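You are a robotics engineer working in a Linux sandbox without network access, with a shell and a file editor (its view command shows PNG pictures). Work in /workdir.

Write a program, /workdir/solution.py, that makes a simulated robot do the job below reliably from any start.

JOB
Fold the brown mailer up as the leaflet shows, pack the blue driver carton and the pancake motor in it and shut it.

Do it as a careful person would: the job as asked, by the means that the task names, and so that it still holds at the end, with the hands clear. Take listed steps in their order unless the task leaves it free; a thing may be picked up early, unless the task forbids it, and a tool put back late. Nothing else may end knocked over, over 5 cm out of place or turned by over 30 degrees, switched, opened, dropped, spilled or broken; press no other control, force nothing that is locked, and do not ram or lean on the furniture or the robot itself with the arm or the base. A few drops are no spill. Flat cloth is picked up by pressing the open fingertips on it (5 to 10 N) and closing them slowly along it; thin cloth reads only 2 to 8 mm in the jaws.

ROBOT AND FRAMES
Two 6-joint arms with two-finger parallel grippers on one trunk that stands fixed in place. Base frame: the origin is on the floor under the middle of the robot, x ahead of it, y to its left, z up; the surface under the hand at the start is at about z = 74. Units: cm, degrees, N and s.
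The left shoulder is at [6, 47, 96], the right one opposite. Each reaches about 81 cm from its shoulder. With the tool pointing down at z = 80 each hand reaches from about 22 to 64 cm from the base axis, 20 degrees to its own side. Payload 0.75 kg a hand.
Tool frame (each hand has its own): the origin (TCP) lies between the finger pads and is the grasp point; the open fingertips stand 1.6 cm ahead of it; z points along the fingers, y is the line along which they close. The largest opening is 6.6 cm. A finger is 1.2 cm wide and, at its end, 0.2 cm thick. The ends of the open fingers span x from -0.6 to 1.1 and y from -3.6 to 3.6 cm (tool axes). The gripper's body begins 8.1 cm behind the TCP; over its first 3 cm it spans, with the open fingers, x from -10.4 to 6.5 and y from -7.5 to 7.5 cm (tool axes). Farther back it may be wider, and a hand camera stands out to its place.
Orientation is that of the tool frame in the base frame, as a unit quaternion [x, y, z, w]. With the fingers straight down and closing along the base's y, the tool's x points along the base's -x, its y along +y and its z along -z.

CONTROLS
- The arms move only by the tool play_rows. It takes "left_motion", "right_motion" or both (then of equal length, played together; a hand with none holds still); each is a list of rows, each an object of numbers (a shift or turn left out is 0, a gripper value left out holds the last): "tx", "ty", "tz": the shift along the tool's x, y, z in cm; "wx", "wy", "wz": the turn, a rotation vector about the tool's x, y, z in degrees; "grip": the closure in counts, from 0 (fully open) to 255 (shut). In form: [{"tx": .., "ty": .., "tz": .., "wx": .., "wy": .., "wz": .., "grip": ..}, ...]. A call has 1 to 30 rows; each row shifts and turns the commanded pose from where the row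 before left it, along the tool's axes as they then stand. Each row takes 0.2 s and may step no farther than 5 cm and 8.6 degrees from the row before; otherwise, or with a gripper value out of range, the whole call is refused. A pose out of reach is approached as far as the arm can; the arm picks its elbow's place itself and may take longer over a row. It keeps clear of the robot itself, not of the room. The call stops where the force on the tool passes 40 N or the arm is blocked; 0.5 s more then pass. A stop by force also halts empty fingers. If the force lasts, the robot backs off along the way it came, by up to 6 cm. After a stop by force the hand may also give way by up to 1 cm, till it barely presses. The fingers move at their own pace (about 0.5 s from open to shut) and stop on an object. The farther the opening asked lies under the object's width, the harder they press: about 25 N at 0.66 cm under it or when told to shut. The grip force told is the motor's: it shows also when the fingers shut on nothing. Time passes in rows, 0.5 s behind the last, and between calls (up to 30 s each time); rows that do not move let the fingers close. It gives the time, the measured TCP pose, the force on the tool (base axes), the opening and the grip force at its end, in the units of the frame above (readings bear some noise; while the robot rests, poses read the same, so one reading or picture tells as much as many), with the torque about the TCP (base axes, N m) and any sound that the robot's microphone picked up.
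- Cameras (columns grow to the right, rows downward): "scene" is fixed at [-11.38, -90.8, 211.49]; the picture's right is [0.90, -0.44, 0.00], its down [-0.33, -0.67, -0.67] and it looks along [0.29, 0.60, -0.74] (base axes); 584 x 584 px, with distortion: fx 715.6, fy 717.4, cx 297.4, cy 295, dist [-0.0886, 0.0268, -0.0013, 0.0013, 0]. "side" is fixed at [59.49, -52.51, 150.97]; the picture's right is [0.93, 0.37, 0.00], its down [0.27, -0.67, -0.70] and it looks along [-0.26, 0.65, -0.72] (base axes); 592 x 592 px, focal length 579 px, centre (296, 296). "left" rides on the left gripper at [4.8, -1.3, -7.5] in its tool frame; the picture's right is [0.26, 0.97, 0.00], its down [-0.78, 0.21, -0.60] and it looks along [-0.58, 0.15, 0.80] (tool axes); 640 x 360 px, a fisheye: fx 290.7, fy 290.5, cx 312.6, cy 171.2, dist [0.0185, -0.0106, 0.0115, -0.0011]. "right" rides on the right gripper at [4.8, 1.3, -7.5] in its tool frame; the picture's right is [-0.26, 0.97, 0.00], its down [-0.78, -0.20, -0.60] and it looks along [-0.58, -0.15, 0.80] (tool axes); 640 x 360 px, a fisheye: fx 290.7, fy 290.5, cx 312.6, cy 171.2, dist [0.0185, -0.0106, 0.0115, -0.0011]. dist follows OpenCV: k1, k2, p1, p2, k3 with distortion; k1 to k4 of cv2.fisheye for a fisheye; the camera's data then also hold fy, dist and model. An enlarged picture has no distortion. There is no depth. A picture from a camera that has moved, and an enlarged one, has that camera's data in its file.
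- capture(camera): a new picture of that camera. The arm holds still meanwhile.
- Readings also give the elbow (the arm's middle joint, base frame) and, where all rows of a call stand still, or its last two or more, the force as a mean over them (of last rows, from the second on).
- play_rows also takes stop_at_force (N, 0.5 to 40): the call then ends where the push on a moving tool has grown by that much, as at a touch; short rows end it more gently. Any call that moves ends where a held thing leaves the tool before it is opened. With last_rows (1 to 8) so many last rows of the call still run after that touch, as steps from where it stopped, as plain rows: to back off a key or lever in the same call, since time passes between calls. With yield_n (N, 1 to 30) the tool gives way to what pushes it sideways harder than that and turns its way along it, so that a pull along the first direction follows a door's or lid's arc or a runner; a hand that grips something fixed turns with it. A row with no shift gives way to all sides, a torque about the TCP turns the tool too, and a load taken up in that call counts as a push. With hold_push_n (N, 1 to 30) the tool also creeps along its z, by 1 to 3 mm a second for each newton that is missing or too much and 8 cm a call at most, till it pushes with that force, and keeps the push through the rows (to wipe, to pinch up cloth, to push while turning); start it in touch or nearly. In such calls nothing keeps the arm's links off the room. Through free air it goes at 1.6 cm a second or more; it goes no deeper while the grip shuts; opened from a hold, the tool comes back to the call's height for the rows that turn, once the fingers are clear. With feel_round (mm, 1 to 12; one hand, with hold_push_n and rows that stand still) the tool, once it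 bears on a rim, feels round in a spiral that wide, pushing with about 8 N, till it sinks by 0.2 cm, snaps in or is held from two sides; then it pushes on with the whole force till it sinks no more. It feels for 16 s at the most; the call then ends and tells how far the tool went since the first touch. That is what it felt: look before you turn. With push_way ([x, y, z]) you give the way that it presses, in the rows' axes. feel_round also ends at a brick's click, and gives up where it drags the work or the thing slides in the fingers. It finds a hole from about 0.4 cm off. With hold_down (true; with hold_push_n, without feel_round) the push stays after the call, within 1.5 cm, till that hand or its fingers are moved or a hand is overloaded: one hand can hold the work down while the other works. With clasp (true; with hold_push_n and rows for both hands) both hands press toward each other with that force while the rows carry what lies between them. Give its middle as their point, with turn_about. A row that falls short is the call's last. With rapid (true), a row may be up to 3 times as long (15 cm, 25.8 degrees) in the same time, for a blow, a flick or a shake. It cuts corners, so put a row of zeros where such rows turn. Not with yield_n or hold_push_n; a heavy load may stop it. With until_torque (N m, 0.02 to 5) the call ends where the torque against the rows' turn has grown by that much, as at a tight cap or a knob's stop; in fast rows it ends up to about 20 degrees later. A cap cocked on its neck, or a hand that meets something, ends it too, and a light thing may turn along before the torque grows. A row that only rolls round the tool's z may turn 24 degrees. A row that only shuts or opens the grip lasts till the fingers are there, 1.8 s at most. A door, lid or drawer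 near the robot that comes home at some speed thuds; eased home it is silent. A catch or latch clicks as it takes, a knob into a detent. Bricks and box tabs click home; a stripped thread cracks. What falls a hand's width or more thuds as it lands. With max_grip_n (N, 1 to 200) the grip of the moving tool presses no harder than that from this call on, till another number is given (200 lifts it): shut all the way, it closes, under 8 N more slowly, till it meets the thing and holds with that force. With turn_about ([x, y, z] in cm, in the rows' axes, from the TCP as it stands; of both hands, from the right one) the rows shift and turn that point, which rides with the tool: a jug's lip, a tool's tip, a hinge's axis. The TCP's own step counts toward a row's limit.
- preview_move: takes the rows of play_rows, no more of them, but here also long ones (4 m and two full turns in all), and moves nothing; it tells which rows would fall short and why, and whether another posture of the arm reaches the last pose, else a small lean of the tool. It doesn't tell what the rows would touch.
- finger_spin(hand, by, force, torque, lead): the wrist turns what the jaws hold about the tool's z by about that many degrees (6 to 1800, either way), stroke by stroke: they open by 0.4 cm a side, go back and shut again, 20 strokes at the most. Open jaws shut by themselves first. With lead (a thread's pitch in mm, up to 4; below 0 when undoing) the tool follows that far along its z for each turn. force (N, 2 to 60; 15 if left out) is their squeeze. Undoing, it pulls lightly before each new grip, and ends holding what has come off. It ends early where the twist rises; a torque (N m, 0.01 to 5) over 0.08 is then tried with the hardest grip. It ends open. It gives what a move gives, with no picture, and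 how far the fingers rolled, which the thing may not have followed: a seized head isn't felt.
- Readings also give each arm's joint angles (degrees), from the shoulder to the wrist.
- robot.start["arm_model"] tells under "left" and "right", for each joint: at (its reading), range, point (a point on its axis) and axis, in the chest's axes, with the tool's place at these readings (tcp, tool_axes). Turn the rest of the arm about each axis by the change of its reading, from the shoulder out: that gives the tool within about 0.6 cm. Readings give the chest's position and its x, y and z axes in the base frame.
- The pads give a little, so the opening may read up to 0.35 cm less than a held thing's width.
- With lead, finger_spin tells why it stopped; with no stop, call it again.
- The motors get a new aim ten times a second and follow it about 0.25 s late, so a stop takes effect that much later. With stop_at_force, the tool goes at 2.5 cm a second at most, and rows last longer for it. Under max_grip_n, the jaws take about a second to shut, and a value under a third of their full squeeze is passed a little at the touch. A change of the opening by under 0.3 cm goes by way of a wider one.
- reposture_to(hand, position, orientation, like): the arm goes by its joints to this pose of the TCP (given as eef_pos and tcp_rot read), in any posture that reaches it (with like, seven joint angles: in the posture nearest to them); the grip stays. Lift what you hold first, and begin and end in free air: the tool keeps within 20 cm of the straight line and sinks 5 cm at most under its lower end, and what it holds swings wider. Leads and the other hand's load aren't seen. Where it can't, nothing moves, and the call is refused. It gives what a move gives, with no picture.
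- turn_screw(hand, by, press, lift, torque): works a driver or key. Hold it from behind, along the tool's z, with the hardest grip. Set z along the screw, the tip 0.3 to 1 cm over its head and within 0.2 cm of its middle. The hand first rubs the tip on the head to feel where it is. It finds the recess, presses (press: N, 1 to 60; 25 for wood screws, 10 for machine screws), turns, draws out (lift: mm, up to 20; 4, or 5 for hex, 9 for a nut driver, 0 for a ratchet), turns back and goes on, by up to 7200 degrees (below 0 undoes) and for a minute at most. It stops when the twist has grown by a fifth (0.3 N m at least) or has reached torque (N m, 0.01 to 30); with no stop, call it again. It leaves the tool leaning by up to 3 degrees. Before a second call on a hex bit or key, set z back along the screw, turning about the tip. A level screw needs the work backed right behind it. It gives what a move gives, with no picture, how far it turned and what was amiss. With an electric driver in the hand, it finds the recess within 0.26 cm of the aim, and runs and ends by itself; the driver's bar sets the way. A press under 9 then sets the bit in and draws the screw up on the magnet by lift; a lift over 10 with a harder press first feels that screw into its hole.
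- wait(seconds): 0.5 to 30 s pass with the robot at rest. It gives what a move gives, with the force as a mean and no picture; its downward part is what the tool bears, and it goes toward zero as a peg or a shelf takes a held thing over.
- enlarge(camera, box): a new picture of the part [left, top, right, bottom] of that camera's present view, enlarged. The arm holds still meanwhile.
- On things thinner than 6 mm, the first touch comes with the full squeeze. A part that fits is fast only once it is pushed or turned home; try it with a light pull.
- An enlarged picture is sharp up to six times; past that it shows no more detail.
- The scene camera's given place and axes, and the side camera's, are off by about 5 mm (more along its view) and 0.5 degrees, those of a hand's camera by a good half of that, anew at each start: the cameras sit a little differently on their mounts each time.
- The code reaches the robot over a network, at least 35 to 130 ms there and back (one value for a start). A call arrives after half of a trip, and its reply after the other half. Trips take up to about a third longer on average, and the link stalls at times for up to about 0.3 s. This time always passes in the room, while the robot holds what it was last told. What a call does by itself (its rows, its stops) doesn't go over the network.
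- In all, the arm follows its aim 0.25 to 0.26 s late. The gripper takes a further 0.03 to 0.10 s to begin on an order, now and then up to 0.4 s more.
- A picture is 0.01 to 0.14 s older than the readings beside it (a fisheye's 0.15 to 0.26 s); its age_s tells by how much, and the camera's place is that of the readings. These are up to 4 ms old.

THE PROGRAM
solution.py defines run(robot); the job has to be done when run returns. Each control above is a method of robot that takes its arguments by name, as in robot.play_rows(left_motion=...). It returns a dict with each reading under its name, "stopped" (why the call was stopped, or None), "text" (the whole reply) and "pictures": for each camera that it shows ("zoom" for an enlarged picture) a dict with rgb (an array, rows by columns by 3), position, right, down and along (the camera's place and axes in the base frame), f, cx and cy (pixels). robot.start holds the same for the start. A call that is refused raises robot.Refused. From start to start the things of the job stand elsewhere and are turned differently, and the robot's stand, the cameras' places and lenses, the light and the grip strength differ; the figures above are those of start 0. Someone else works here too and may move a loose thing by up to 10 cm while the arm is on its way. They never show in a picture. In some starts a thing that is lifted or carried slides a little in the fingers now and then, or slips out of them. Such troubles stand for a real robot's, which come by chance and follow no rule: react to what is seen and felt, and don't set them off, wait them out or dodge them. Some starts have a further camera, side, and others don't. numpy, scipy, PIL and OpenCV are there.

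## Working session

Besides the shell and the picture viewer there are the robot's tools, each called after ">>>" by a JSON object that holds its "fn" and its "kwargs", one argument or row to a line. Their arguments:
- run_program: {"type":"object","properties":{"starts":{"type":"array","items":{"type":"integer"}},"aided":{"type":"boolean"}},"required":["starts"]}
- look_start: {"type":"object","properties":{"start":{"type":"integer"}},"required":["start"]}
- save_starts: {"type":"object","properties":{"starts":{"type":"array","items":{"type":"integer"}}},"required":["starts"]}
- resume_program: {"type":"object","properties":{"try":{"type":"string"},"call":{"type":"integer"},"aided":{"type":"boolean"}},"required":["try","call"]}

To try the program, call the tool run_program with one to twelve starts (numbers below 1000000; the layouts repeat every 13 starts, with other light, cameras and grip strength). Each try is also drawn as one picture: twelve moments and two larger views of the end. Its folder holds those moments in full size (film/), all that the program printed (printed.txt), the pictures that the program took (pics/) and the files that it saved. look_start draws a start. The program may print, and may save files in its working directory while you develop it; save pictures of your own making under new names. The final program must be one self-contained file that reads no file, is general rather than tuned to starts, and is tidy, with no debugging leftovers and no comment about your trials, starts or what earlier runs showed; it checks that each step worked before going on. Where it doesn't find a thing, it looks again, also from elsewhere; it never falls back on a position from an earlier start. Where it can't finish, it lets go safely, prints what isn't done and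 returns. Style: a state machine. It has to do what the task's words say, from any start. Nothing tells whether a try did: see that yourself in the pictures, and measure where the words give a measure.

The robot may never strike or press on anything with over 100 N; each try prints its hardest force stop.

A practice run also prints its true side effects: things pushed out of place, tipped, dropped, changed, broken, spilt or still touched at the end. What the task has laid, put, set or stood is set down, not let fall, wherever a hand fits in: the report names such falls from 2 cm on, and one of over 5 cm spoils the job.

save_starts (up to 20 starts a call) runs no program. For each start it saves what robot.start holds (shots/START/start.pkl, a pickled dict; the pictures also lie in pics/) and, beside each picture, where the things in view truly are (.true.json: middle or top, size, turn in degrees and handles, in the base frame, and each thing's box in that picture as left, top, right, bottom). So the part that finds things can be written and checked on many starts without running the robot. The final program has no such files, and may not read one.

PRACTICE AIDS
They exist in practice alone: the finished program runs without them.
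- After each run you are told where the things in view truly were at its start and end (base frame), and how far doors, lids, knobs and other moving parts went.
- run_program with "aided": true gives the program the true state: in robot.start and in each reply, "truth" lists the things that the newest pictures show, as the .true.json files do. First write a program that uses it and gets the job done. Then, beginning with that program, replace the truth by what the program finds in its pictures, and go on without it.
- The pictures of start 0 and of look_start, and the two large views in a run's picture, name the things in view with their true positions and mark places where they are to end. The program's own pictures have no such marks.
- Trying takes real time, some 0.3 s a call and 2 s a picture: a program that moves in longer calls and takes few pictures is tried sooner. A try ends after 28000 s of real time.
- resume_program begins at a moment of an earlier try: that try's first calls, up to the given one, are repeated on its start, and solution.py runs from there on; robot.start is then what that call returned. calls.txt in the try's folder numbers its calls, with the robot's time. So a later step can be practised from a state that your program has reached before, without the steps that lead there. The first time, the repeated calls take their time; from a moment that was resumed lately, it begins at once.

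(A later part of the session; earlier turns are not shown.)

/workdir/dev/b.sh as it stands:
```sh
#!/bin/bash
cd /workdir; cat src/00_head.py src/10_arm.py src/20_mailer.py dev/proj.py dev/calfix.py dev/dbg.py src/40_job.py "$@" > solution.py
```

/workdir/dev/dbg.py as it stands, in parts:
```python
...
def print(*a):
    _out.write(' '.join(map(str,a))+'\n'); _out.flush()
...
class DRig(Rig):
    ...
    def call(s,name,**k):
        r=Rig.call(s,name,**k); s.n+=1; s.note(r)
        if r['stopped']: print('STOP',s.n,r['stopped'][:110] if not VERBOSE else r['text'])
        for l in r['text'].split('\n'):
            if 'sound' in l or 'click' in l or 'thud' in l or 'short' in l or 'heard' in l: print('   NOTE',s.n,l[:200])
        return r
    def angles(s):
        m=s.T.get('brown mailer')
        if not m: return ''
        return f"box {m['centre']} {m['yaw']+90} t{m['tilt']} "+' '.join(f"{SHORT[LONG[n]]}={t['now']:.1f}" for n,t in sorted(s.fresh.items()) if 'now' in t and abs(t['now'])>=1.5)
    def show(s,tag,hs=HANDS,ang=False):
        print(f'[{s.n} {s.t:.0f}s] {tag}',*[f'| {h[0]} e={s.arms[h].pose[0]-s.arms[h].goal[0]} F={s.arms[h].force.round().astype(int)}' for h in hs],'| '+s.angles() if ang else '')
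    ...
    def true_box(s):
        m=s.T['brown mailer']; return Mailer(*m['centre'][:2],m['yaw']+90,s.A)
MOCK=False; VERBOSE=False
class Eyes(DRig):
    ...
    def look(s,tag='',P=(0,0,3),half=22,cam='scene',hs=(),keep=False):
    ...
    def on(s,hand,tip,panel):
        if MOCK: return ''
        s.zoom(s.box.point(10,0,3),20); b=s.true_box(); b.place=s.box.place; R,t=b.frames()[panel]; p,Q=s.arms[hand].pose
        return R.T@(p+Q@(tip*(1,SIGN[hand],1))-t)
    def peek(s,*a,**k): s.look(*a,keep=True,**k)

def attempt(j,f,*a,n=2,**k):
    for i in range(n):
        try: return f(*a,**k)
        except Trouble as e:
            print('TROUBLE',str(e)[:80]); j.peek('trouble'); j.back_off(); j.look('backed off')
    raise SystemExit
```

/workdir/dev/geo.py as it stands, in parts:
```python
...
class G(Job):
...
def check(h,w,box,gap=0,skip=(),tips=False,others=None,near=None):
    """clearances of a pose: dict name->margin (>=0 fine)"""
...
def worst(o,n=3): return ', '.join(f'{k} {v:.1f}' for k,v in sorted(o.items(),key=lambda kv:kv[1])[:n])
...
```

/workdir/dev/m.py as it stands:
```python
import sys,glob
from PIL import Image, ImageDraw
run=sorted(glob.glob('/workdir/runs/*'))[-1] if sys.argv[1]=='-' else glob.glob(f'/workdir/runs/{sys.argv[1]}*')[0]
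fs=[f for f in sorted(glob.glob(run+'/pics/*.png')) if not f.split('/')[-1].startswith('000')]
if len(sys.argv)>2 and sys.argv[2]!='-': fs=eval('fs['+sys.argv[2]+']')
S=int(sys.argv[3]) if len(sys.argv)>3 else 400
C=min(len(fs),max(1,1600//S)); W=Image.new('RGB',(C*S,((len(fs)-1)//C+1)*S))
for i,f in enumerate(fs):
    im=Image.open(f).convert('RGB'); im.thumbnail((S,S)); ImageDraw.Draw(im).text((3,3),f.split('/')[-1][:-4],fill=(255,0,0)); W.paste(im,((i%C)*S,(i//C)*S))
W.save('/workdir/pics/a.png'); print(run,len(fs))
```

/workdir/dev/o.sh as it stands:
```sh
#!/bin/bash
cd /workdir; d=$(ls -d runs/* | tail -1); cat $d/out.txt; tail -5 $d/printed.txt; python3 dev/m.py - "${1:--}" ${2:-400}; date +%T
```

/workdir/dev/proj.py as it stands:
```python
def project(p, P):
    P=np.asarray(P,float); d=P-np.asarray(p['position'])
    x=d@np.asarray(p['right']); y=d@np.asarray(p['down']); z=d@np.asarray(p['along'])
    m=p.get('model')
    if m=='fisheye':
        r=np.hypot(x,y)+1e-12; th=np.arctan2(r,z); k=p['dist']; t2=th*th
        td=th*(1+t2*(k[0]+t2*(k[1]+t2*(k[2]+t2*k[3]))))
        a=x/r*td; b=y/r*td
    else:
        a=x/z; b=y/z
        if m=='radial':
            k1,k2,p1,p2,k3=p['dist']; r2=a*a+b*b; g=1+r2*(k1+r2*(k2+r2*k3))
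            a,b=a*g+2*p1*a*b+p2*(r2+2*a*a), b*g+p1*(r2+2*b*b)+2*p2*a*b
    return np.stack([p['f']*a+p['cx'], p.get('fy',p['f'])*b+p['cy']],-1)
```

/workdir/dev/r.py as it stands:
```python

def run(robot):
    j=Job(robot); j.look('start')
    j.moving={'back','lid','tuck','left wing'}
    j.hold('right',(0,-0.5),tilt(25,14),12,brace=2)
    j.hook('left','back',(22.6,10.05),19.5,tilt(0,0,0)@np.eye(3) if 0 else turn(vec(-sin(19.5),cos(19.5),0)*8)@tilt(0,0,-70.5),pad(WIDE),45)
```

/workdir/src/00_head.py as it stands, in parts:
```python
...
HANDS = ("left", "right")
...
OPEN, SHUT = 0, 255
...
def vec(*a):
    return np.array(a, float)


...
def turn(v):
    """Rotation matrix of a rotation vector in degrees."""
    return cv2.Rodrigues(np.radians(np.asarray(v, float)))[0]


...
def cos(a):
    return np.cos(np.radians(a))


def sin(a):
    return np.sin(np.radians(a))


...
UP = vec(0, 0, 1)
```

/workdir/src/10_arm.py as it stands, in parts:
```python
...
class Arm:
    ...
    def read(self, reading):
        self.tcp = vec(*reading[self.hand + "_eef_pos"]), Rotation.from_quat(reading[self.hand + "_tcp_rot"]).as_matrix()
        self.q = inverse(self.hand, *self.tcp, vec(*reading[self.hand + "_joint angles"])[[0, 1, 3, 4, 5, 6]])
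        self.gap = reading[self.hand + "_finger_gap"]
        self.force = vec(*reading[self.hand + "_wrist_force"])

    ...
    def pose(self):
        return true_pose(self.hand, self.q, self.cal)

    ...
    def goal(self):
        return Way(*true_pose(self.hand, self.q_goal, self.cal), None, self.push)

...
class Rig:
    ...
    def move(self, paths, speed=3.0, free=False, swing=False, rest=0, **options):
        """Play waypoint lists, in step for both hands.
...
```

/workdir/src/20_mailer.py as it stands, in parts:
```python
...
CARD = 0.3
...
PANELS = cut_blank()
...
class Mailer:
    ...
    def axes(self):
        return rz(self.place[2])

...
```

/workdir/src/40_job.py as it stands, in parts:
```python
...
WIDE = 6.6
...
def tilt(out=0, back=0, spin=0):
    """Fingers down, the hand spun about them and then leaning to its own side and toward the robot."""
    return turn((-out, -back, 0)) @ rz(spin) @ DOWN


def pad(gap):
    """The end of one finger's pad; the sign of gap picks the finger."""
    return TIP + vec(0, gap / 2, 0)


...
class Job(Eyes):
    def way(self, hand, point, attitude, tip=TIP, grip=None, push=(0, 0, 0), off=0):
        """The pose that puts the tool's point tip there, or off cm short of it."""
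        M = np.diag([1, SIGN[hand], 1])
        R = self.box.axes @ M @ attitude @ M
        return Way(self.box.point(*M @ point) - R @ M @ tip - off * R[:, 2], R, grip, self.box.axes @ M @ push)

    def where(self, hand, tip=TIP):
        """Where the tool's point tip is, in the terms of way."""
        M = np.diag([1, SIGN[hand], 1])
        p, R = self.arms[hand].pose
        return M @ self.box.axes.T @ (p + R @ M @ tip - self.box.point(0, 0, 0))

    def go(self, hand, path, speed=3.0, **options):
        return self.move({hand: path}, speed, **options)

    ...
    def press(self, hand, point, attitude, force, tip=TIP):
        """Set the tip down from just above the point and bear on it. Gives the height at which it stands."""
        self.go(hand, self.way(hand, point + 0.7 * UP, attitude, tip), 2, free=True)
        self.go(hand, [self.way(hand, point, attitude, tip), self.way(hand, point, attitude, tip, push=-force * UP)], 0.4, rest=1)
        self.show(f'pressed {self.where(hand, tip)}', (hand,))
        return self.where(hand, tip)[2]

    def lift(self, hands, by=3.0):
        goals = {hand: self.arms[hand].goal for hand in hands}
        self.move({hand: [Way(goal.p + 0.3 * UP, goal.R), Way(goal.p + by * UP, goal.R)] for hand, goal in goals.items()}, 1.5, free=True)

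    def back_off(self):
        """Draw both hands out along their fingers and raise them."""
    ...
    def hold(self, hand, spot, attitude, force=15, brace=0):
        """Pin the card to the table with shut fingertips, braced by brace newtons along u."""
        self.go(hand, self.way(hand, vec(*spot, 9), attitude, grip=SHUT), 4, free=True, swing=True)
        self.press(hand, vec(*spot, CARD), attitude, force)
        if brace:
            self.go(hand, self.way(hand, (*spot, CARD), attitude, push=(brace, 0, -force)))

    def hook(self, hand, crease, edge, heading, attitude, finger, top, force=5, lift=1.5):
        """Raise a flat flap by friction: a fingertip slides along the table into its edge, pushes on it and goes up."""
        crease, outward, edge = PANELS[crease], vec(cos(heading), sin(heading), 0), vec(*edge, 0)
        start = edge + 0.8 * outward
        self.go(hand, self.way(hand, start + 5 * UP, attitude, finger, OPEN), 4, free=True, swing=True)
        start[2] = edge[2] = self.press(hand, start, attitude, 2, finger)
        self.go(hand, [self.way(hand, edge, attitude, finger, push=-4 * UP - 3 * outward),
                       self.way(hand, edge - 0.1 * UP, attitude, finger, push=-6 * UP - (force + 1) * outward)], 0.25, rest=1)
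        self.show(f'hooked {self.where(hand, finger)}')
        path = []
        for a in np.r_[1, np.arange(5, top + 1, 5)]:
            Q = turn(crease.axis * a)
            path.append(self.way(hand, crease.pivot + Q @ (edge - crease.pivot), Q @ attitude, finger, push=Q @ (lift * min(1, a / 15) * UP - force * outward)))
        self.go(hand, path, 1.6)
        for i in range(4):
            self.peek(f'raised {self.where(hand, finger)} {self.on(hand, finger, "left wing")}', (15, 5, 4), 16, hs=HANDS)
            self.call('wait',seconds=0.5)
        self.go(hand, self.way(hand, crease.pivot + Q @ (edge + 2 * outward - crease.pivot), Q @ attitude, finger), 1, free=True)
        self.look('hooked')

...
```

>>> {"fn": "resume_program", "kwargs": {
  "try": "039_start7",
  "call": 19,
  "aided": true
}}

```text
start 7: the program ran to its end; ended at 56 s after 24 calls; force stops 0; side effects: spares box is still touched; picture: runs/044_start7/film.png
truly, at the start (base frame, cm): brown mailer middle [30.1, 9.2, 74.1], turned -80.0 degrees; blue driver carton middle [46.9, 43.0, 74.9], turned -20.0 degrees; brown mailer inside top [30.5, 9.3, 74.3], turned -80.0 degrees; pancake motor middle [35.3, -25.2, 74.9], turned -84.0 degrees; brown mailer left lid wing middle [45.8, 23.3, 74.1], turned to 0.0 degrees (shut 90.0, open 0.0); brown mailer right outer wall middle [32.4, -3.6, 74.1], turned to -0.0 degrees (shut 90.0, open 0.0); brown mailer right front ear middle [23.5, -4.3, 74.1], turned to -0.0 degrees (shut 90.0, open 0.0); brown mailer right wall top middle [33.0, -7.0, 74.1], turned to 0.0 degrees (shut 90.0, open 0.0); brown mailer left back ear middle [36.7, 22.7, 74.1], turned to 0.0 degrees (shut 90.0, open 0.0); brown mailer right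 inner wall middle [33.7, -10.4, 74.1], turned to 0.0 degrees (shut 90.0, open 0.0); brown mailer front wall middle [21.2, 7.6, 74.1], turned to 0.0 degrees (shut 90.0, open 0.0); brown mailer right back ear middle [41.0, -1.1, 74.1], turned to 0.0 degrees (shut 90.0, open 0.0); brown mailer left inner wall middle [26.5, 28.8, 74.1], turned to 0.0 degrees (shut 90.0, open 0.0); brown mailer left wall top middle [27.2, 25.4, 74.1], turned to 0.0 degrees (shut 90.0, open 0.0); brown mailer back wall middle [39.0, 10.8, 74.1], turned to -0.0 degrees (shut 90.0, open 0.0); brown mailer left outer wall middle [27.8, 22.0, 74.1], turned to -0.0 degrees (shut 90.0, open 0.0)
truly, at the end (base frame, cm): brown mailer middle [35.1, 8.6, 74.1], turned -66.0 degrees; blue driver carton middle [46.9, 43.0, 74.9], turned -20.0 degrees; brown mailer inside top [35.4, 8.7, 74.3], turned -66.0 degrees; pancake motor middle [35.3, -25.2, 74.9], turned -84.0 degrees; brown mailer front wall middle [26.8, 4.9, 74.2], turned to 0.0 degrees (shut 90.0, open 0.0); brown mailer back wall middle [43.4, 12.2, 74.3], turned to 3.2 degrees (shut 90.0, open 0.0); brown mailer left lid wing middle [47.1, 25.9, 74.9], turned to 0.8 degrees (shut 90.0, open 0.0); brown mailer right outer wall middle [40.3, -3.3, 74.2], turned to 0.0 degrees (shut 90.0, open 0.0); brown mailer left outer wall middle [29.8, 20.5, 74.1], turned to 0.0 degrees (shut 90.0, open 0.0); brown mailer left back ear middle [38.4, 23.2, 74.3], turned to 0.0 degrees (shut 90.0, open 0.0); brown mailer right front ear middle [31.8, -6.1, 74.2], turned to 0.0 degrees (shut 90.0, open 0.0); brown mailer right back ear middle [48.1, 1.1, 74.3], turned to 0.0 degrees (shut 90.0, open 0.0); brown mailer left front ear middle [22.0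, 16.1, 74.2], turned to 0.0 degrees (shut 90.0, open 0.0); brown mailer lid middle [51.5, 15.8, 74.8], turned to 0.1 degrees (shut 90.0, open 0.0); brown mailer right wall top middle [41.7, -6.5, 74.2], turned to 0.3 degrees (shut 90.0, open 0.0); brown mailer left wall top middle [28.4, 23.6, 74.2], turned to 0.6 degrees (shut 90.0, open 0.0)
truly, parts that move: brown mailer left lid wing turns from 90 (shut) to 0 (open) degrees: 0 at the start, 0 to 0.8 on the way, 0.8 at the end; brown mailer right outer wall turns from 90 (shut) to 0 (open) degrees: -0 at the start, -0 to -0 on the way, 0 at the end; brown mailer right front ear turns from 90 (shut) to 0 (open) degrees: -0 at the start, -0 to -0 on the way, 0 at the end; brown mailer right wall top turns from 90 (shut) to 0 (open) degrees: 0 at the start, 0 to 0.3 on the way, 0.3 at the end; brown mailer left back ear turns from 90 (shut) to 0 (open) degrees: 0 at the start, 0 to 0 on the way, 0 at the end; brown mailer right inner wall turns from 90 (shut) to 0 (open) degrees: 0 at the start, 0 to 0 on the way, -0 at the end; brown mailer front wall turns from 90 (shut) to 0 (open) degrees: 0 at the start, 0 to 0 on the way, 0 at the end; brown mailer right back ear turns from 90 (shut) to 0 (open) degrees: 0 at the start, 0 to 0 on the way, 0 at the end
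```

```bash
cd /workdir; dev/o.sh
```

```text
[1 32s] start | box [35.0, 8.4, 74.2] 24.0 t0 
[4 38s] pressed [-0.02 -0.68  0.37] | r e=[-0.1   0.15  0.07] F=[-3 -4 17] 
[8 45s] pressed [23.36 10.31 -0.02] | l e=[ 0.02 -0.01 -0.01] F=[ 4 -3 11] 
[9 47s] hooked [22.62 10.11 -0.02] | l e=[-0.01  0.06  0.1 ] F=[5 4 8] | r e=[-0.07  0.17  0.06] F=[-5 -6 18] 
[12 50s] raised [16.67  9.44 11.45] [17.3   9.59 10.66] | l e=[-0.77 -0.94 -0.3 ] F=[ 6 -5 -6] | r e=[-0.08  0.17  0.07] F=[-4 -5 17] | box [35.1, 8.5, 74.1] 24.0 t0 B=3.2
[15 51s] raised [16.72  9.48 11.53] [17.35  9.63 10.74] | l e=[-0.75 -0.87 -0.23] F=[ 5 -6 -5] | r e=[-0.07  0.18  0.07] F=[-4 -6 17] | box [35.1, 8.6, 74.1] 24.0 t0 B=3.2
[18 52s] raised [16.71  9.49 11.54] [17.35  9.64 10.75] | l e=[-0.76 -0.86 -0.22] F=[ 6 -5 -4] | r e=[-0.07  0.18  0.07] F=[-4 -5 18] | box [35.1, 8.6, 74.1] 24.0 t0 B=3.2
[21 54s] raised [16.71  9.51 11.55] [17.35  9.66 10.76] | l e=[-0.77 -0.85 -0.21] F=[ 6 -5 -4] | r e=[-0.07  0.18  0.07] F=[-4 -4 18] | box [35.1, 8.6, 74.1] 24.0 t0 B=3.2
[24 56s] hooked | box [35.1, 8.6, 74.1] 24.0 t0 B=3.2
/workdir/runs/044_start7 11
21:08:59
```

```bash
cd /workdir; python3 - <<'EOF'
s=open('src/40_job.py').read()
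a=s.index('        self.go(hand, path, 1.6)\n'); b=s.index('        self.go(hand, self.way(hand, crease.pivot + Q @ (edge + 2')
s=s[:a]+'''        for w in path:
            self.go(hand, w, 0.7, rest=1)
            self.show(f'raised {self.on(hand, finger, "left wing")}', (hand,), True)
            if 3<self.A['back']: self.call('enlarge',camera=hand,box=[330,150,530,350])
'''+s[b:]
s=s.replace("np.r_[1, np.arange(5, top + 1, 5)]","np.r_[1, 5, 10, np.arange(14, top + 1, 2)]")
open('src/40_job.py','w').write(s)
EOF
sed -i 's/pad(WIDE),45/pad(WIDE),34/' dev/r.py; dev/b.sh dev/r.py
```

```text
(no output)
```

>>> {"fn": "resume_program", "kwargs": {
  "try": "039_start7",
  "call": 19,
  "aided": true
}}

```text
start 7: the program ran to its end; ended at 66 s after 44 calls; force stops 0; side effects: spares box is still touched; picture: runs/045_start7/film.png
truly, at the start (base frame, cm): brown mailer middle [30.1, 9.2, 74.1], turned -80.0 degrees; blue driver carton middle [46.9, 43.0, 74.9], turned -20.0 degrees; brown mailer inside top [30.5, 9.3, 74.3], turned -80.0 degrees; pancake motor middle [35.3, -25.2, 74.9], turned -84.0 degrees; brown mailer left lid wing middle [45.8, 23.3, 74.1], turned to 0.0 degrees (shut 90.0, open 0.0); brown mailer right outer wall middle [32.4, -3.6, 74.1], turned to -0.0 degrees (shut 90.0, open 0.0); brown mailer right front ear middle [23.5, -4.3, 74.1], turned to -0.0 degrees (shut 90.0, open 0.0); brown mailer right wall top middle [33.0, -7.0, 74.1], turned to 0.0 degrees (shut 90.0, open 0.0); brown mailer left back ear middle [36.7, 22.7, 74.1], turned to 0.0 degrees (shut 90.0, open 0.0); brown mailer right inner wall middle [33.7, -10.4, 74.1], turned to 0.0 degrees (shut 90.0, open 0.0); brown mailer front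 wall middle [21.2, 7.6, 74.1], turned to 0.0 degrees (shut 90.0, open 0.0); brown mailer right back ear middle [41.0, -1.1, 74.1], turned to 0.0 degrees (shut 90.0, open 0.0); brown mailer left inner wall middle [26.5, 28.8, 74.1], turned to 0.0 degrees (shut 90.0, open 0.0); brown mailer left wall top middle [27.2, 25.4, 74.1], turned to 0.0 degrees (shut 90.0, open 0.0); brown mailer back wall middle [39.0, 10.8, 74.1], turned to -0.0 degrees (shut 90.0, open 0.0); brown mailer left outer wall middle [27.8, 22.0, 74.1], turned to -0.0 degrees (shut 90.0, open 0.0)
truly, at the end (base frame, cm): brown mailer middle [35.1, 8.6, 74.1], turned -66.0 degrees; blue driver carton middle [46.9, 43.0, 74.9], turned -20.0 degrees; brown mailer inside top [35.5, 8.7, 74.3], turned -66.0 degrees; pancake motor middle [35.3, -25.2, 74.9], turned -84.0 degrees; brown mailer front wall middle [26.8, 4.9, 74.2], turned to 0.0 degrees (shut 90.0, open 0.0); brown mailer back wall middle [43.4, 12.2, 74.2], turned to 1.0 degrees (shut 90.0, open 0.0); brown mailer left lid wing middle [47.1, 25.9, 74.3], turned to 1.0 degrees (shut 90.0, open 0.0); brown mailer right outer wall middle [40.3, -3.3, 74.2], turned to 0.0 degrees (shut 90.0, open 0.0); brown mailer left outer wall middle [29.9, 20.5, 74.2], turned to 0.0 degrees (shut 90.0, open 0.0); brown mailer left back ear middle [38.4, 23.2, 74.2], turned to 0.0 degrees (shut 90.0, open 0.0); brown mailer lid middle [51.5, 15.8, 74.2], turned to -1.5 degrees (shut 90.0, open 0.0); brown mailer right front ear middle [31.8, -6.1, 74.2], turned to 0.0 degrees (shut 90.0, open 0.0); brown mailer right back ear middle [48.1, 1.1, 74.2], turned to 0.0 degrees (shut 90.0, open 0.0); brown mailer left front ear middle [22.0, 16.1, 74.2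], turned to 0.0 degrees (shut 90.0, open 0.0); brown mailer right wall top middle [41.7, -6.5, 74.2], turned to 0.3 degrees (shut 90.0, open 0.0); brown mailer tuck flap middle [59.3, 19.2, 74.2], turned to 0.3 degrees (shut 90.0, open 0.0)
truly, parts that move: brown mailer left lid wing turns from 90 (shut) to 0 (open) degrees: 0 at the start, 0 to 2.2 on the way, 1 at the end; brown mailer right outer wall turns from 90 (shut) to 0 (open) degrees: -0 at the start, -0 to -0 on the way, 0 at the end; brown mailer right front ear turns from 90 (shut) to 0 (open) degrees: -0 at the start, -0 to -0 on the way, 0 at the end; brown mailer right wall top turns from 90 (shut) to 0 (open) degrees: 0 at the start, 0 to 0.3 on the way, 0.3 at the end; brown mailer left back ear turns from 90 (shut) to 0 (open) degrees: 0 at the start, 0 to 0 on the way, 0 at the end; brown mailer right inner wall turns from 90 (shut) to 0 (open) degrees: 0 at the start, 0 to 0 on the way, -0 at the end; brown mailer front wall turns from 90 (shut) to 0 (open) degrees: 0 at the start, 0 to 0 on the way, 0 at the end; brown mailer right back ear turns from 90 (shut) to 0 (open) degrees: 0 at the start, 0 to 0 on the way, 0 at the end
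```

```bash
cd /workdir; dev/o.sh
```

```text
[1 32s] start | box [35.0, 8.4, 74.2] 24.0 t0 
[4 38s] pressed [-0.01 -0.69  0.37] | r e=[-0.09  0.17  0.07] F=[ 0 -1 18] 
[8 45s] pressed [23.36 10.27 -0.02] | l e=[ 0.01 -0.04 -0.02] F=[ 2 -1  8] 
[9 47s] hooked [22.62 10.13 -0.  ] | l e=[-0.03  0.08  0.11] F=[4 3 9] | r e=[-0.07  0.18  0.06] F=[-3 -2 18] 
[11 48s] raised [22.6  10.11 -0.17] | l e=[-0.02  0.06  0.11] F=[13 -1 -4] | box [35.1, 8.6, 74.1] 24.0 t0 
[13 49s] raised [22.61 10.12 -0.13] | l e=[-0.01  0.06  0.13] F=[12 -2 -5] | box [35.1, 8.6, 74.1] 24.0 t0 B=3.6 lid=2.6
[16 51s] raised [22.6  10.13 -0.16] | l e=[-0.03  0.07  0.13] F=[11 -1 -6] | box [35.1, 8.6, 74.1] 24.0 t0 B=7.0 lid=5.2
[19 52s] raised [22.6  10.13 -0.17] | l e=[-0.03  0.07  0.09] F=[12 -1 -4] | box [35.1, 8.6, 74.1] 24.0 t0 B=9.7 Lw=1.9 lid=7.2
[22 54s] raised [22.61 10.15 -0.16] | l e=[-0.02  0.09  0.06] F=[11 -2 -4] | box [35.1, 8.6, 74.1] 24.0 t0 B=10.9 Lw=2.0 lid=8.2
[25 55s] raised [22.63 10.13 -0.16] | l e=[0.   0.07 0.05] F=[10 -1 -4] | box [35.1, 8.6, 74.1] 24.0 t0 B=12.2 Lw=2.2 lid=9.2
[28 56s] raised [21.57 10.22  5.51] | l e=[-0.01  0.09  0.02] F=[11 -2 -4] | box [35.1, 8.6, 74.1] 24.0 t0 lid=-1.6
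[30 57s] raised [20.16  9.29  6.01] | l e=[-0.77 -1.22  0.  ] F=[ 8 -5 -4] | box [35.1, 8.6, 74.1] 24.0 t0 lid=-1.5
[32 58s] raised [19.95  9.32  6.52] | l e=[-0.79 -1.17 -0.02] F=[ 8 -5 -4] | box [35.1, 8.6, 74.1] 24.0 t0 lid=-1.5
[34 60s] raised [19.68  9.36  6.99] | l e=[-0.81 -1.15 -0.07] F=[ 8 -5 -4] | box [35.1, 8.6, 74.1] 24.0 t0 lid=-1.5
[36 61s] raised [19.45  9.34  7.52] | l e=[-0.76 -1.17 -0.06] F=[ 8 -6 -4] | box [35.1, 8.6, 74.1] 24.0 t0 lid=-1.5
[38 62s] raised [19.17  9.42  7.98] | l e=[-0.8  -1.09 -0.11] F=[ 8 -5 -4] | box [35.1, 8.6, 74.1] 24.0 t0 lid=-1.5
[40 63s] raised [18.85  9.45  8.47] | l e=[-0.82 -1.08 -0.12] F=[ 6 -5 -4] | box [35.1, 8.6, 74.1] 24.0 t0 lid=-1.5
[42 64s] raised [18.59  9.48  8.91] | l e=[-0.76 -1.04 -0.16] F=[ 7 -6 -4] | box [35.1, 8.6, 74.1] 24.0 t0 lid=-1.5
[44 65s] hooked | box [35.1, 8.6, 74.1] 24.0 t0 lid=-1.5
/workdir/runs/045_start7 22
21:11:55
```

```bash
cd /workdir; cat > dev/r.py <<'EOF'

def trial(self, lean, spin, force, seat=0):
    hand='left'; heading=19.5; finger=pad(WIDE)
    if spin: finger=finger+vec(0.5*np.sign(spin)*-1,0,0)
    attitude=turn(vec(-sin(heading),cos(heading),0)*lean)@tilt(0,0,-70.5+spin)
    crease, outward, edge = PANELS['back'], vec(cos(heading), sin(heading), 0), vec(22.6,10.05, 0)
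    start = edge + 0.8 * outward
    self.go(hand, self.way(hand, start + 3 * UP, attitude, finger, OPEN), 4, free=True)
    start[2] = edge[2] = self.press(hand, start, attitude, 2, finger)
    self.go(hand, [self.way(hand, edge, attitude, finger, push=-4 * UP - 3 * outward),
                   self.way(hand, edge - 0.1 * UP, attitude, finger, push=-6 * UP - (force + 1) * outward)], 0.25, rest=1)
    def at(a):
        Q = turn(crease.axis * a)
        return self.way(hand, crease.pivot + Q @ (edge - crease.pivot), Q @ attitude, finger, push=Q @ (1.5 * min(1, a / 15) * UP - force * outward))
    res=[]
    for path in ([1,5,10,17],[8,17],[8,17],[8,17],[8,17]):
        self.go(hand,[at(a) for a in path],1.2,rest=3)
        e=self.arms[hand].pose[0]-self.arms[hand].goal[0]; e=e@self.box.axes@outward; res.append(round(e,2))
        if e<-.12*force-.15: break
    self.peek(f'RESULT lean {lean} spin {spin} force {force}: {np.array(res)}',(15,5,4),16)
    self.go(hand,[at(1)] if len(res)==5 else [],1.5) if len(res)==5 else None
    self.go(hand,self.way(hand,start+4*UP,attitude,finger),3,free=True)

def run(robot):
    j=Job(robot); j.look('start')
    j.moving={'back','lid','tuck','left wing'}
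    j.show0=j.show
    j.hold('right',(0,-0.5),tilt(25,14),12,brace=2)
    j.go('left',j.way('left',(23,10,6),tilt(0,-8,-70),grip=OPEN),4,free=True,swing=True)
    for rep in range(2):
      for v in ((8,0,5),(8,15,5),(8,-15,5),(25,0,5),(8,0,3.2),(8,0,8)):
        try: trial(j,*v)
        except Trouble as e:
            j.back_off(); j.look('trouble %s'%(v,)); j.hold('right',(0,-0.5),tilt(25,14),12,brace=2)
        j.box=j.true_box() if not MOCK else j.box
EOF
dev/b.sh dev/r.py; python3 dev/mock.py | grep -v '^\[' | tail -5
```

```text
time 255 calls 137
```

>>> {"fn": "resume_program", "kwargs": {
  "try": "039_start7",
  "call": 19,
  "aided": true
}}

```text
start 7: the program ran to its end; ended at 225 s after 120 calls; force stops 0; side effects: spares box is still touched; picture: runs/046_start7/film.png
truly, at the start (base frame, cm): brown mailer middle [30.1, 9.2, 74.1], turned -80.0 degrees; blue driver carton middle [46.9, 43.0, 74.9], turned -20.0 degrees; brown mailer inside top [30.5, 9.3, 74.3], turned -80.0 degrees; pancake motor middle [35.3, -25.2, 74.9], turned -84.0 degrees; brown mailer left lid wing middle [45.8, 23.3, 74.1], turned to 0.0 degrees (shut 90.0, open 0.0); brown mailer right outer wall middle [32.4, -3.6, 74.1], turned to -0.0 degrees (shut 90.0, open 0.0); brown mailer right front ear middle [23.5, -4.3, 74.1], turned to -0.0 degrees (shut 90.0, open 0.0); brown mailer right wall top middle [33.0, -7.0, 74.1], turned to 0.0 degrees (shut 90.0, open 0.0); brown mailer left back ear middle [36.7, 22.7, 74.1], turned to 0.0 degrees (shut 90.0, open 0.0); brown mailer right inner wall middle [33.7, -10.4, 74.1], turned to 0.0 degrees (shut 90.0, open 0.0); brown mailer front wall middle [21.2, 7.6, 74.1], turned to 0.0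 degrees (shut 90.0, open 0.0); brown mailer right back ear middle [41.0, -1.1, 74.1], turned to 0.0 degrees (shut 90.0, open 0.0); brown mailer left inner wall middle [26.5, 28.8, 74.1], turned to 0.0 degrees (shut 90.0, open 0.0); brown mailer left wall top middle [27.2, 25.4, 74.1], turned to 0.0 degrees (shut 90.0, open 0.0); brown mailer back wall middle [39.0, 10.8, 74.1], turned to -0.0 degrees (shut 90.0, open 0.0); brown mailer left outer wall middle [27.8, 22.0, 74.1], turned to -0.0 degrees (shut 90.0, open 0.0)
truly, at the end (base frame, cm): brown mailer middle [35.1, 8.5, 74.1], turned -66.0 degrees; blue driver carton middle [46.9, 43.0, 74.9], turned -20.0 degrees; brown mailer inside top [35.5, 8.7, 74.3], turned -66.0 degrees; pancake motor middle [35.3, -25.2, 74.9], turned -84.0 degrees; brown mailer left lid wing middle [47.2, 25.9, 74.2], turned to 1.3 degrees (shut 90.0, open 0.0); brown mailer front wall middle [26.9, 4.9, 74.2], turned to 0.1 degrees (shut 90.0, open 0.0); brown mailer back wall middle [43.5, 12.2, 74.2], turned to 0.1 degrees (shut 90.0, open 0.0); brown mailer lid middle [51.6, 15.7, 74.2], turned to -0.1 degrees (shut 90.0, open 0.0); brown mailer tuck flap middle [59.4, 19.1, 74.2], turned to 0.2 degrees (shut 90.0, open 0.0); brown mailer right outer wall middle [40.3, -3.4, 74.2], turned to 0.0 degrees (shut 90.0, open 0.0); brown mailer left outer wall middle [29.9, 20.5, 74.2], turned to 0.1 degrees (shut 90.0, open 0.0); brown mailer left back ear middle [38.5, 23.2, 74.2], turned to 0.0 degrees (shut 90.0, open 0.0); brown mailer right front ear middle [31.8, -6.1, 74.2], turned to 0.0 degrees (shut 90.0, open 0.0); brown mailer right back ear middle [48.2, 1.0, 74.2], turned to 0.0 degrees (shut 90.0, open 0.0); brown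 mailer left front ear middle [22.1, 16.1, 74.2], turned to 0.0 degrees (shut 90.0, open 0.0); brown mailer right wall top middle [41.7, -6.6, 74.2], turned to 0.2 degrees (shut 90.0, open 0.0)
truly, parts that move: brown mailer left lid wing turns from 90 (shut) to 0 (open) degrees: 0 at the start, 0 to 5.6 on the way, 1.3 at the end; brown mailer right outer wall turns from 90 (shut) to 0 (open) degrees: -0 at the start, -0 to 0.1 on the way, 0 at the end; brown mailer right front ear turns from 90 (shut) to 0 (open) degrees: -0 at the start, -0 to -0 on the way, 0 at the end; brown mailer right wall top turns from 90 (shut) to 0 (open) degrees: 0 at the start, 0 to 0.3 on the way, 0.2 at the end; brown mailer left back ear turns from 90 (shut) to 0 (open) degrees: 0 at the start, 0 to 0.1 on the way, 0 at the end; brown mailer right inner wall turns from 90 (shut) to 0 (open) degrees: 0 at the start, 0 to 0 on the way, -0 at the end; brown mailer front wall turns from 90 (shut) to 0 (open) degrees: 0 at the start, 0 to 0.1 on the way, 0.1 at the end; brown mailer right back ear turns from 90 (shut) to 0 (open) degrees: 0 at the start, 0 to 0 on the way, 0 at the end
```

```bash
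cd /workdir; dev/o.sh | grep -v pressed
```

```text
[1 32s] start | box [35.0, 8.4, 74.2] 24.0 t0 
[13 52s] RESULT lean 8 spin 0 force 5: [ 0.06 -1.64] | box [35.1, 8.5, 74.1] 24.0 t0 
[24 71s] RESULT lean 8 spin 15 force 5: [0.08 0.09 0.08 0.07 0.08] | box [35.1, 8.6, 74.1] 24.0 t0 B=10.9 Lw=5.3 lid=8.7
[33 86s] RESULT lean 8 spin -15 force 5: [ 0.17 -1.57] | box [35.1, 8.6, 74.1] 24.0 t0 
[41 99s] RESULT lean 25 spin 0 force 5: [-0.13 -1.6 ] | box [35.1, 8.6, 74.1] 24.0 t0 
[49 111s] RESULT lean 8 spin 0 force 3.2: [-0.03 -1.12] | box [35.1, 8.6, 74.1] 24.0 t0 
[60 129s] RESULT lean 8 spin 0 force 8: [-0.13 -0.11 -0.15 -0.14 -0.15] | box [35.1, 8.6, 74.1] 24.0 t0 B=10.9 Lw=2.6 lid=9.7
[72 148s] RESULT lean 8 spin 0 force 5: [-0.07 -0.05 -0.08 -0.08 -0.07] | box [35.1, 8.6, 74.1] 24.0 t0 B=11.3 Lw=3.4 lid=8.5
[84 168s] RESULT lean 8 spin 15 force 5: [0.11 0.13 0.13 0.13 0.14] | box [35.1, 8.6, 74.1] 24.0 t0 B=10.8 Lw=5.5 lid=8.7
[93 183s] RESULT lean 8 spin -15 force 5: [ 0.17 -1.59] | box [35.1, 8.6, 74.1] 24.0 t0 
[100 193s] RESULT lean 25 spin 0 force 5: [-1.81] | box [35.2, 8.6, 74.1] 24.0 t0 
[107 204s] RESULT lean 8 spin 0 force 3.2: [-1.17] | box [35.2, 8.6, 74.1] 24.0 t0 
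[118 222s] RESULT lean 8 spin 0 force 8: [-0.15 -0.16 -0.17 -0.18 -0.18] | box [35.1, 8.5, 74.1] 24.0 t0 B=10.8 Lw=2.9 lid=9.2
/workdir/runs/046_start7 14
21:18:37
```

```bash
cd /workdir; python3 - <<'EOF'
s=open('src/40_job.py').read()
a=s.index('    def hook(self')
s=s[:a]+'''    def hook(self, hand, crease, edge, heading, top, force=8):
        """Raise a flat flap by friction: a fingertip slides along the table into its edge, pushes on it and goes up."""
        crease, outward, edge = PANELS[crease], vec(cos(heading), sin(heading), 0), vec(*edge, 0)
        attitude, finger = turn(8 * np.cross(UP, outward)) @ tilt(spin=heading - 78), pad(WIDE) - (0.5, 0, 0)
        start = edge + 0.8 * outward

        def raised(angle, out=0, push=force):
            Q = turn(crease.axis * angle)
            return self.way(hand, crease.pivot + Q @ (edge + out * outward - crease.pivot), Q @ attitude, finger,
                            push=Q @ (min(1, angle / 15) * UP / 5 - outward) * push)

        self.go(hand, self.way(hand, start + 4 * UP, attitude, finger, OPEN), 4, free=True, swing=True)
        edge[2] = self.press(hand, start, attitude, 2, finger)
        self.go(hand, [self.way(hand, edge, attitude, finger, push=-4 * UP - 3 * outward),
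                       self.way(hand, edge - 0.1 * UP, attitude, finger, push=-6 * UP - (force + 1) * outward)], 0.25, rest=1)
        self.go(hand, [raised(a) for a in (1, *np.linspace(5, top, 7))], 1.2, rest=5)
        self.peek(f'raised {self.where(hand, finger)}', (15, 5, 4), 16, hs=HANDS)
        self.go(hand, [raised(0.8 * top, 0, force / 2), raised(0.55 * top, 0, force / 4), raised(0.45 * top, 1, 0), raised(top, 2, 0)], 1.5, free=True)

    def crease_back(self):
        self.hold("right", (0, -0.5), tilt(25, 14), 15, brace=3)
        self.hook("left", "back", (22.65, 9.9), 19.5, 34)
        self.lift(["right"], 8)
        self.look('creased')

    def front_wall(self):
        hand, finger, v = "right", pad(-WIDE), 7.0

        def arc(angle, r, along=0):
            attitude = tilt(np.interp(angle, (70, 150), (6, 28)), np.interp(angle, (0, 40, 100, 150), (20, 22, 10, 2)), -90)
            return self.way(hand, vec(-5.9 - r * cos(angle), v, r * sin(angle)), attitude, finger, push=along * vec(sin(angle), 0, cos(angle)))

        bend = self.box.angles["back"]
        self.move({hand: arc(15, 9)._replace(grip=OPEN), "left": self.way("left", (14, 2, 7), tilt(15, 5), grip=SHUT)}, 4, free=True, swing=True)
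        self.go("left", self.way("left", (14, 2, 1 + 8 * sin(bend)), tilt(15, 5)), free=True)
        self.go("left", [self.way("left", (14, 2, CARD), tilt(15, 5), push=-f * UP) for f in (0, 6)], 0.6)
        self.peek('pinned', (-3, 0, 2), 14, hs=HANDS)
        reach = 6.2 - 8.4 * sin(min(bend, 13) - 2.3)
        self.go(hand, [arc(3, 7.2), arc(3, reach)], 1, rest=1)
        self.peek(f'under {self.where(hand, finger)}', (-7, -7, 2), 10, hs=HANDS)
        self.lift(["left"], 6)
        self.peek('let go', (-7, -7, 2), 10, hs=HANDS)
        spot, attitude = vec(2, -3, CARD), tilt(40, -14)
        self.go("left", [self.way("left", spot + 5 * UP, attitude), self.way("left", spot + 1.5 * UP, attitude)], free=True)
        self.go("left", [self.way("left", spot, attitude, push=-8 * UP), self.way("left", spot, attitude, push=(-2, 0, -15))], 0.4)
        self.peek(f'held {self.where(hand, finger)}', (-7, -7, 2), 10, hs=HANDS)
        P = (-7, -7, 2)
        self.go(hand, [arc(8, min(reach, 5.3), 3), arc(22, 5.1, 4), arc(40, 5.1, 4)], 0.5)
        self.peek('40', P, 10, hs=HANDS)
        self.go(hand, [arc(a, 5.2, 4.5) for a in np.linspace(55, 135, 8)], 1)
        self.peek('135', P, 10, hs=HANDS)
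        self.call("wait", seconds=5)
        self.peek(f'dwelt {self.where(hand, finger)}', P, 10, hs=HANDS)
        self.go(hand, [arc(a, 5.2) for a in (125, 110, 95, 80, 68)] + [arc(72, 11)], 1.5, free=True)
        self.box.angles["front"] = 83
        self.lift(["left"], 8)
        self.look('front done')
'''
open('src/40_job.py','w').write(s)
EOF
cat > dev/r.py <<'EOF'

def run(robot):
    j=Job(robot); j.look('start')
    j.moving={'back','lid','tuck','left wing','front','right front ear'}
    for i in range(3):
        attempt(j,j.crease_back)
        if MOCK: j.box.angles['back']=10
        if j.box.angles['back']>5: break
    attempt(j,j.front_wall)
EOF
dev/b.sh dev/r.py; python3 dev/mock.py | grep -v '^\['
```

```text
12 attempt:436/front_wall:562 [36 31 93  5 41 57] [ 70  31 104 -23  28 -26] r rail-stand 0.0; r fingers-stand 0.8
15 attempt:436/front_wall:567 [ 66  37  97 -19  28 -32] r rail-stand 0.0
17 attempt:436/front_wall:572 [ 41  37 107  86  28 -12] l -jointstep -17.5
time 59 calls 23
```

>>> {"fn": "resume_program", "kwargs": {
  "try": "039_start7",
  "call": 19,
  "aided": true
}}

```text
start 7: the program ran to its end; ended at 114 s after 47 calls; force stops 0; side effects: none; picture: runs/047_start7/film.png
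truly, at the start (base frame, cm): brown mailer middle [30.1, 9.2, 74.1], turned -80.0 degrees; blue driver carton middle [46.9, 43.0, 74.9], turned -20.0 degrees; brown mailer inside top [30.5, 9.3, 74.3], turned -80.0 degrees; pancake motor middle [35.3, -25.2, 74.9], turned -84.0 degrees; brown mailer left lid wing middle [45.8, 23.3, 74.1], turned to 0.0 degrees (shut 90.0, open 0.0); brown mailer right outer wall middle [32.4, -3.6, 74.1], turned to -0.0 degrees (shut 90.0, open 0.0); brown mailer right front ear middle [23.5, -4.3, 74.1], turned to -0.0 degrees (shut 90.0, open 0.0); brown mailer right wall top middle [33.0, -7.0, 74.1], turned to 0.0 degrees (shut 90.0, open 0.0); brown mailer left back ear middle [36.7, 22.7, 74.1], turned to 0.0 degrees (shut 90.0, open 0.0); brown mailer right inner wall middle [33.7, -10.4, 74.1], turned to 0.0 degrees (shut 90.0, open 0.0); brown mailer front wall middle [21.2, 7.6, 74.1], turned to 0.0 degrees (shut 90.0, open 0.0); brown mailer right back ear middle [41.0, -1.1, 74.1], turned to 0.0 degrees (shut 90.0, open 0.0); brown mailer left inner wall middle [26.5, 28.8, 74.1], turned to 0.0 degrees (shut 90.0, open 0.0); brown mailer left wall top middle [27.2, 25.4, 74.1], turned to 0.0 degrees (shut 90.0, open 0.0); brown mailer back wall middle [39.0, 10.8, 74.1], turned to -0.0 degrees (shut 90.0, open 0.0); brown mailer left outer wall middle [27.8, 22.0, 74.1], turned to -0.0 degrees (shut 90.0, open 0.0)
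truly, at the end (base frame, cm): brown mailer middle [35.4, 8.2, 74.9], turned -66.0 degrees; blue driver carton middle [46.9, 43.0, 74.9], turned -20.0 degrees; brown mailer inside top [35.7, 8.3, 75.0], turned -66.0 degrees; pancake motor middle [35.3, -25.2, 74.9], turned -84.0 degrees; brown mailer front wall middle [29.8, 5.7, 78.8], turned to 79.1 degrees (shut 90.0, open 0.0); brown mailer right front ear middle [34.8, -5.4, 78.7], turned to -1.1 degrees (shut 90.0, open 0.0); brown mailer back wall middle [43.6, 11.9, 74.2], turned to 7.3 degrees (shut 90.0, open 0.0); brown mailer right outer wall middle [40.7, -3.7, 74.9], turned to 0.1 degrees (shut 90.0, open 0.0); brown mailer right back ear middle [48.4, 0.8, 74.2], turned to 0.0 degrees (shut 90.0, open 0.0); brown mailer left front ear middle [24.8, 16.7, 78.7], turned to -1.1 degrees (shut 90.0, open 0.0); brown mailer right wall top middle [42.1, -6.9, 74.9], turned to 0.3 degrees (shut 90.0, open 0.0); brown mailer left outer wall middle [30.0, 20.0, 74.9], turned to 0.1 degrees (shut 90.0, open 0.0); brown mailer left back ear middle [38.5, 22.9, 74.2], turned to 0.1 degrees (shut 90.0, open 0.0); brown mailer lid middle [51.7, 15.5, 74.2], turned to -0.2 degrees (shut 90.0, open 0.0); brown mailer right inner wall middle [43.6, -10.0, 74.9], turned to -0.0 degrees (shut 90.0, open 0.0); brown mailer left wall top middle [28.6, 23.2, 74.9], turned to 0.6 degrees (shut 90.0, open 0.0)
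truly, parts that move: brown mailer left lid wing turns from 90 (shut) to 0 (open) degrees: 0 at the start, 0 to 7.8 on the way, 1.2 at the end; brown mailer right outer wall turns from 90 (shut) to 0 (open) degrees: -0 at the start, -0 to 0.5 on the way, 0.1 at the end; brown mailer right front ear turns from 90 (shut) to 0 (open) degrees: -0 at the start, -3.3 to -0 on the way, -1.1 at the end; brown mailer right wall top turns from 90 (shut) to 0 (open) degrees: 0 at the start, 0 to 0.3 on the way, 0.3 at the end; brown mailer left back ear turns from 90 (shut) to 0 (open) degrees: 0 at the start, 0 to 0.1 on the way, 0.1 at the end; brown mailer right inner wall turns from 90 (shut) to 0 (open) degrees: 0 at the start, 0 to 0 on the way, -0 at the end; brown mailer front wall turns from 90 (shut) to 0 (open) degrees: 0 at the start, 0 to 136.2 on the way, 79.1 at the end; brown mailer right back ear turns from 90 (shut) to 0 (open) degrees: 0 at the start, 0 to 0 on the way, 0 at the end
```

```bash
cd /workdir; dev/o.sh
```

```text
[1 32s] start | box [35.0, 8.4, 74.2] 24.0 t0 
[4 38s] pressed [-0.01 -0.7   0.37] | r e=[-0.09  0.17  0.07] F=[ 0  0 20] 
[8 44s] pressed [23.5  10.09 -0.01] | l e=[ 0.12 -0.02  0.  ] F=[ 3 -3  7] 
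[11 51s] raised [19.92  9.96  9.42] | l e=[0.08 0.12 0.05] F=[11  0 -2] | r e=[-0.08  0.18  0.06] F=[-4 -4 21] | box [35.1, 8.6, 74.1] 24.0 t0 B=24.3 Lw=7.8 lid=14.5
[14 57s] creased | box [35.1, 8.5, 74.2] 24.0 t0 B=4.2
[17 62s] pressed [ 0.21 -0.61  0.38] | r e=[0.14 0.17 0.07] F=[ 2  3 16] 
[21 68s] pressed [23.46 10.17 -0.01] | l e=[ 0.06  0.02 -0.02] F=[ 0 -1  7] 
[24 74s] raised [19.68  9.82  9.27] | l e=[-0.11 -0.08 -0.05] F=[11 -1 -2] | r e=[0.15 0.16 0.06] F=[-4 -3 17] | box [35.1, 8.5, 74.1] 24.0 t0 B=28.1 Lw=5.4 lid=13.4
[27 80s] creased | box [35.0, 8.3, 74.2] 24.0 t0 B=7.1
[31 87s] pinned | l e=[-0.01  0.08 -0.  ] F=[-1  1 16] | r e=[ 0.15 -0.1  -0.11] F=[ 3  8 -4] | box [35.1, 8.4, 74.9] 24.0 t7 B=7.1
[33 89s] under [-11.39   7.01   0.34] | l e=[-0.01  0.08 -0.  ] F=[-2  2 16] | r e=[ 0.01 -0.01  0.05] F=[-4 -7  2] | box [35.1, 8.4, 74.9] 24.0 t7 B=7.1
[35 91s] let go | l e=[0.17 0.08 0.09] F=[ 1 -1 -6] | r e=[0.02 0.01 0.06] F=[-4 -7  1] | box [35.1, 8.4, 74.9] 24.0 t7 B=7.1
[38 95s] held [-11.4    7.11   0.17] | l e=[ 0.03 -0.11  0.18] F=[-6  7 22] | r e=[ 0.03 -0.09 -0.12] F=[-3 -4  0] | box [35.3, 8.2, 74.1] 24.0 t0 B=7.2 F=10.7
[40 98s] 40 | l e=[ 0.04 -0.11  0.18] F=[-6  7 23] | r e=[-0.15 -0.13 -0.22] F=[-2 -2 -9] | box [35.3, 8.2, 74.1] 24.0 t0 B=7.2 F=40.4
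[42 102s] 135 | l e=[ 0.07 -0.13  0.18] F=[-5  6 22] | r e=[ 0.09 -0.12  0.12] F=[-11 -10   5] | box [35.3, 8.2, 74.1] 24.0 t0 B=7.2 F=135.5 Lfe=-1.6 Rfe=-1.6
[44 108s] dwelt [-2.15  7.15  3.76] | l e=[ 0.08 -0.14  0.18] F=[-4  6 22] | r e=[ 0.13 -0.11  0.07] F=[-8 -8  5] | box [35.3, 8.1, 74.1] 24.0 t0 B=7.2 F=136.2 Lfe=-3.3 Rfe=-3.3
[47 114s] front done | box [35.4, 8.2, 74.9] 24.0 t7 B=7.3 F=79.1
/workdir/runs/047_start7 14
21:22:40
```

```bash
cd /workdir; cat > dev/s1.py <<'EOF'
exec(open('/workdir/dev/geo.py').read())
PL=(35,8.4,24)
def fork(g,a,out,back,spin,r=19.6):
    return g.way('left',vec(5.9+r*cos(a),8.27,r*sin(a)),tilt(out,back,spin),pad(WIDE)+(0,0.13,-1.5))
for a,B,L,out,back,spin in ((5,7,0,60,0,0),(20,14,10,60,0,-15),(45,37,12,60,0,-38),(70,62,12,60,0,-60),(80,72,12,60,0,-68),(95,87,12,60,0,-80),(120,112,12,60,-10,-100),(135,127,12,55,-15,-110),(148,138,15,50,-20,-120)):
    g=G(PL,front=82,back=B,lid=L)
    hs=[((0,-.5),(25,14,0)),((-1,0),(30,8,0)),((-1,0),(30,10,45))] if a<=80 else [((0,-15),(45,0,0)),((-1,-14.5),(45,-10,0)),((0,-15),(42,0,-45))]
    for sp,at in hs:
        o,q,P=check('right',g.way('right',vec(sp[0],-sp[1],CARD),tilt(*at)),g.box,skip=('floor','right outer','right top','right inner'))
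        if a in(5,70,80,95,120,135,148): print('     holder',sp,at,q.round(),worst(o))
    o,q,_=check('left',fork(g,a,out,back,spin),g.box,gap=6.6,others=P)
    print(a,q.round(),worst(o,4))
EOF
python3 dev/s1.py
```

```text
     holder (0, -0.5) (25, 14, 0) [57. 53. 69. 23. 35. 17.] front 0.2, lim 1.2, q5 1.7
     holder (-1, 0) (30, 8, 0) [56. 55. 67. 34. 40.  9.] front 0.6, lim 1.0, right front ear 1.7
     holder (-1, 0) (30, 10, 45) [56. 53. 70. 34. 36. 52.] front -0.4, right front ear -0.4, lim 1.2
5 [  8.  45.  98.  96.  47. -47.] table 1.0, left wing 1.0, lid 1.8, lim 2.0
20 [ 10.  36. 104.  94.  46. -58.] left wing 1.6, tuck 2.1, lid 2.3, q5 2.8
45 [ 14.  20. 116.  94.  43. -75.] tuck 1.8, left wing 2.2, q5 2.5, lid 2.7
     holder (0, -0.5) (25, 14, 0) [57. 53. 69. 23. 35. 17.] front 0.2, lim 1.2, q5 1.7
     holder (-1, 0) (30, 8, 0) [56. 55. 67. 34. 40.  9.] front 0.6, lid 1.0, lim 1.0
     holder (-1, 0) (30, 10, 45) [56. 53. 70. 34. 36. 52.] front -0.4, right front ear -0.4, lim 1.2
70 [ 23.   6. 129.  99.  36. -95.] tuck 1.5, q5 1.8, left wing 2.6, lid 2.9
     holder (0, -0.5) (25, 14, 0) [57. 53. 69. 23. 35. 17.] lid -0.3, right wing 0.2, front 0.2
     holder (-1, 0) (30, 8, 0) [56. 55. 67. 34. 40.  9.] lid -0.4, right wing -0.4, front 0.6
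     holder (-1, 0) (30, 10, 45) [56. 53. 70. 34. 36. 52.] front -0.4, right front ear -0.4, right wing 0.7
80 [  28.    1.  133.  103.   33. -105.] q5 1.5, tuck 1.5, left wing 2.6, lid 3.0
     holder (0, -15) (45, 0, 0) [ 34.  53.  78.  57.  56. -27.] table 0.7, lim 1.2, right wing 2.8
     holder (-1, -14.5) (45, -10, 0) [ 34.  57.  69.  51.  67. -17.] table 0.2, lim 0.8, right wing 1.8
     holder (0, -15) (42, 0, -45) [ 35.  52.  78.  53.  55. -68.] right wing 0.9, table 1.2, lim 1.3
95 [  38.   -3.  140.  118.   27. -126.] q5 0.9, tuck 1.6, left wing 2.6, lid 3.0
     holder (0, -15) (45, 0, 0) [ 34.  53.  78.  57.  56. -27.] table 0.7, lim 1.2, right wing 1.4
     holder (-1, -14.5) (45, -10, 0) [ 34.  57.  69.  51.  67. -17.] table 0.2, lim 0.8, right wing 0.9
     holder (0, -15) (42, 0, -45) [ 35.  52.  78.  53.  55. -68.] table 1.2, lim 1.3, right back ear 2.5
120 [  49.   -1.  148.  135.   33. -154.] q5 1.5, lim 1.6, left wing 2.0, tuck 2.1
     holder (0, -15) (45, 0, 0) [ 34.  53.  78.  57.  56. -27.] table 0.7, lim 1.2, right back ear 1.7
     holder (-1, -14.5) (45, -10, 0) [ 34.  57.  69.  51.  67. -17.] table 0.2, lim 0.8, right back ear 1.2
     holder (0, -15) (42, 0, -45) [ 35.  52.  78.  53.  55. -68.] table 1.2, lim 1.3, right wing 1.4
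135 [  56.    4.  148.  139.   34. -164.] lim 0.6, stand 0.8, q5 1.6, left wing 1.7
     holder (0, -15) (45, 0, 0) [ 34.  53.  78.  57.  56. -27.] table 0.7, lim 1.2, right back ear 1.9
     holder (-1, -14.5) (45, -10, 0) [ 34.  57.  69.  51.  67. -17.] table 0.2, lim 0.8, right back ear 1.2
     holder (0, -15) (42, 0, -45) [ 35.  52.  78.  53.  55. -68.] table 1.2, lim 1.3, right back ear 1.9
148 [  59.   12.  148.  139.   37. -171.] stand -1.9, lim -0.1, left wing 1.3, q5 1.9
```

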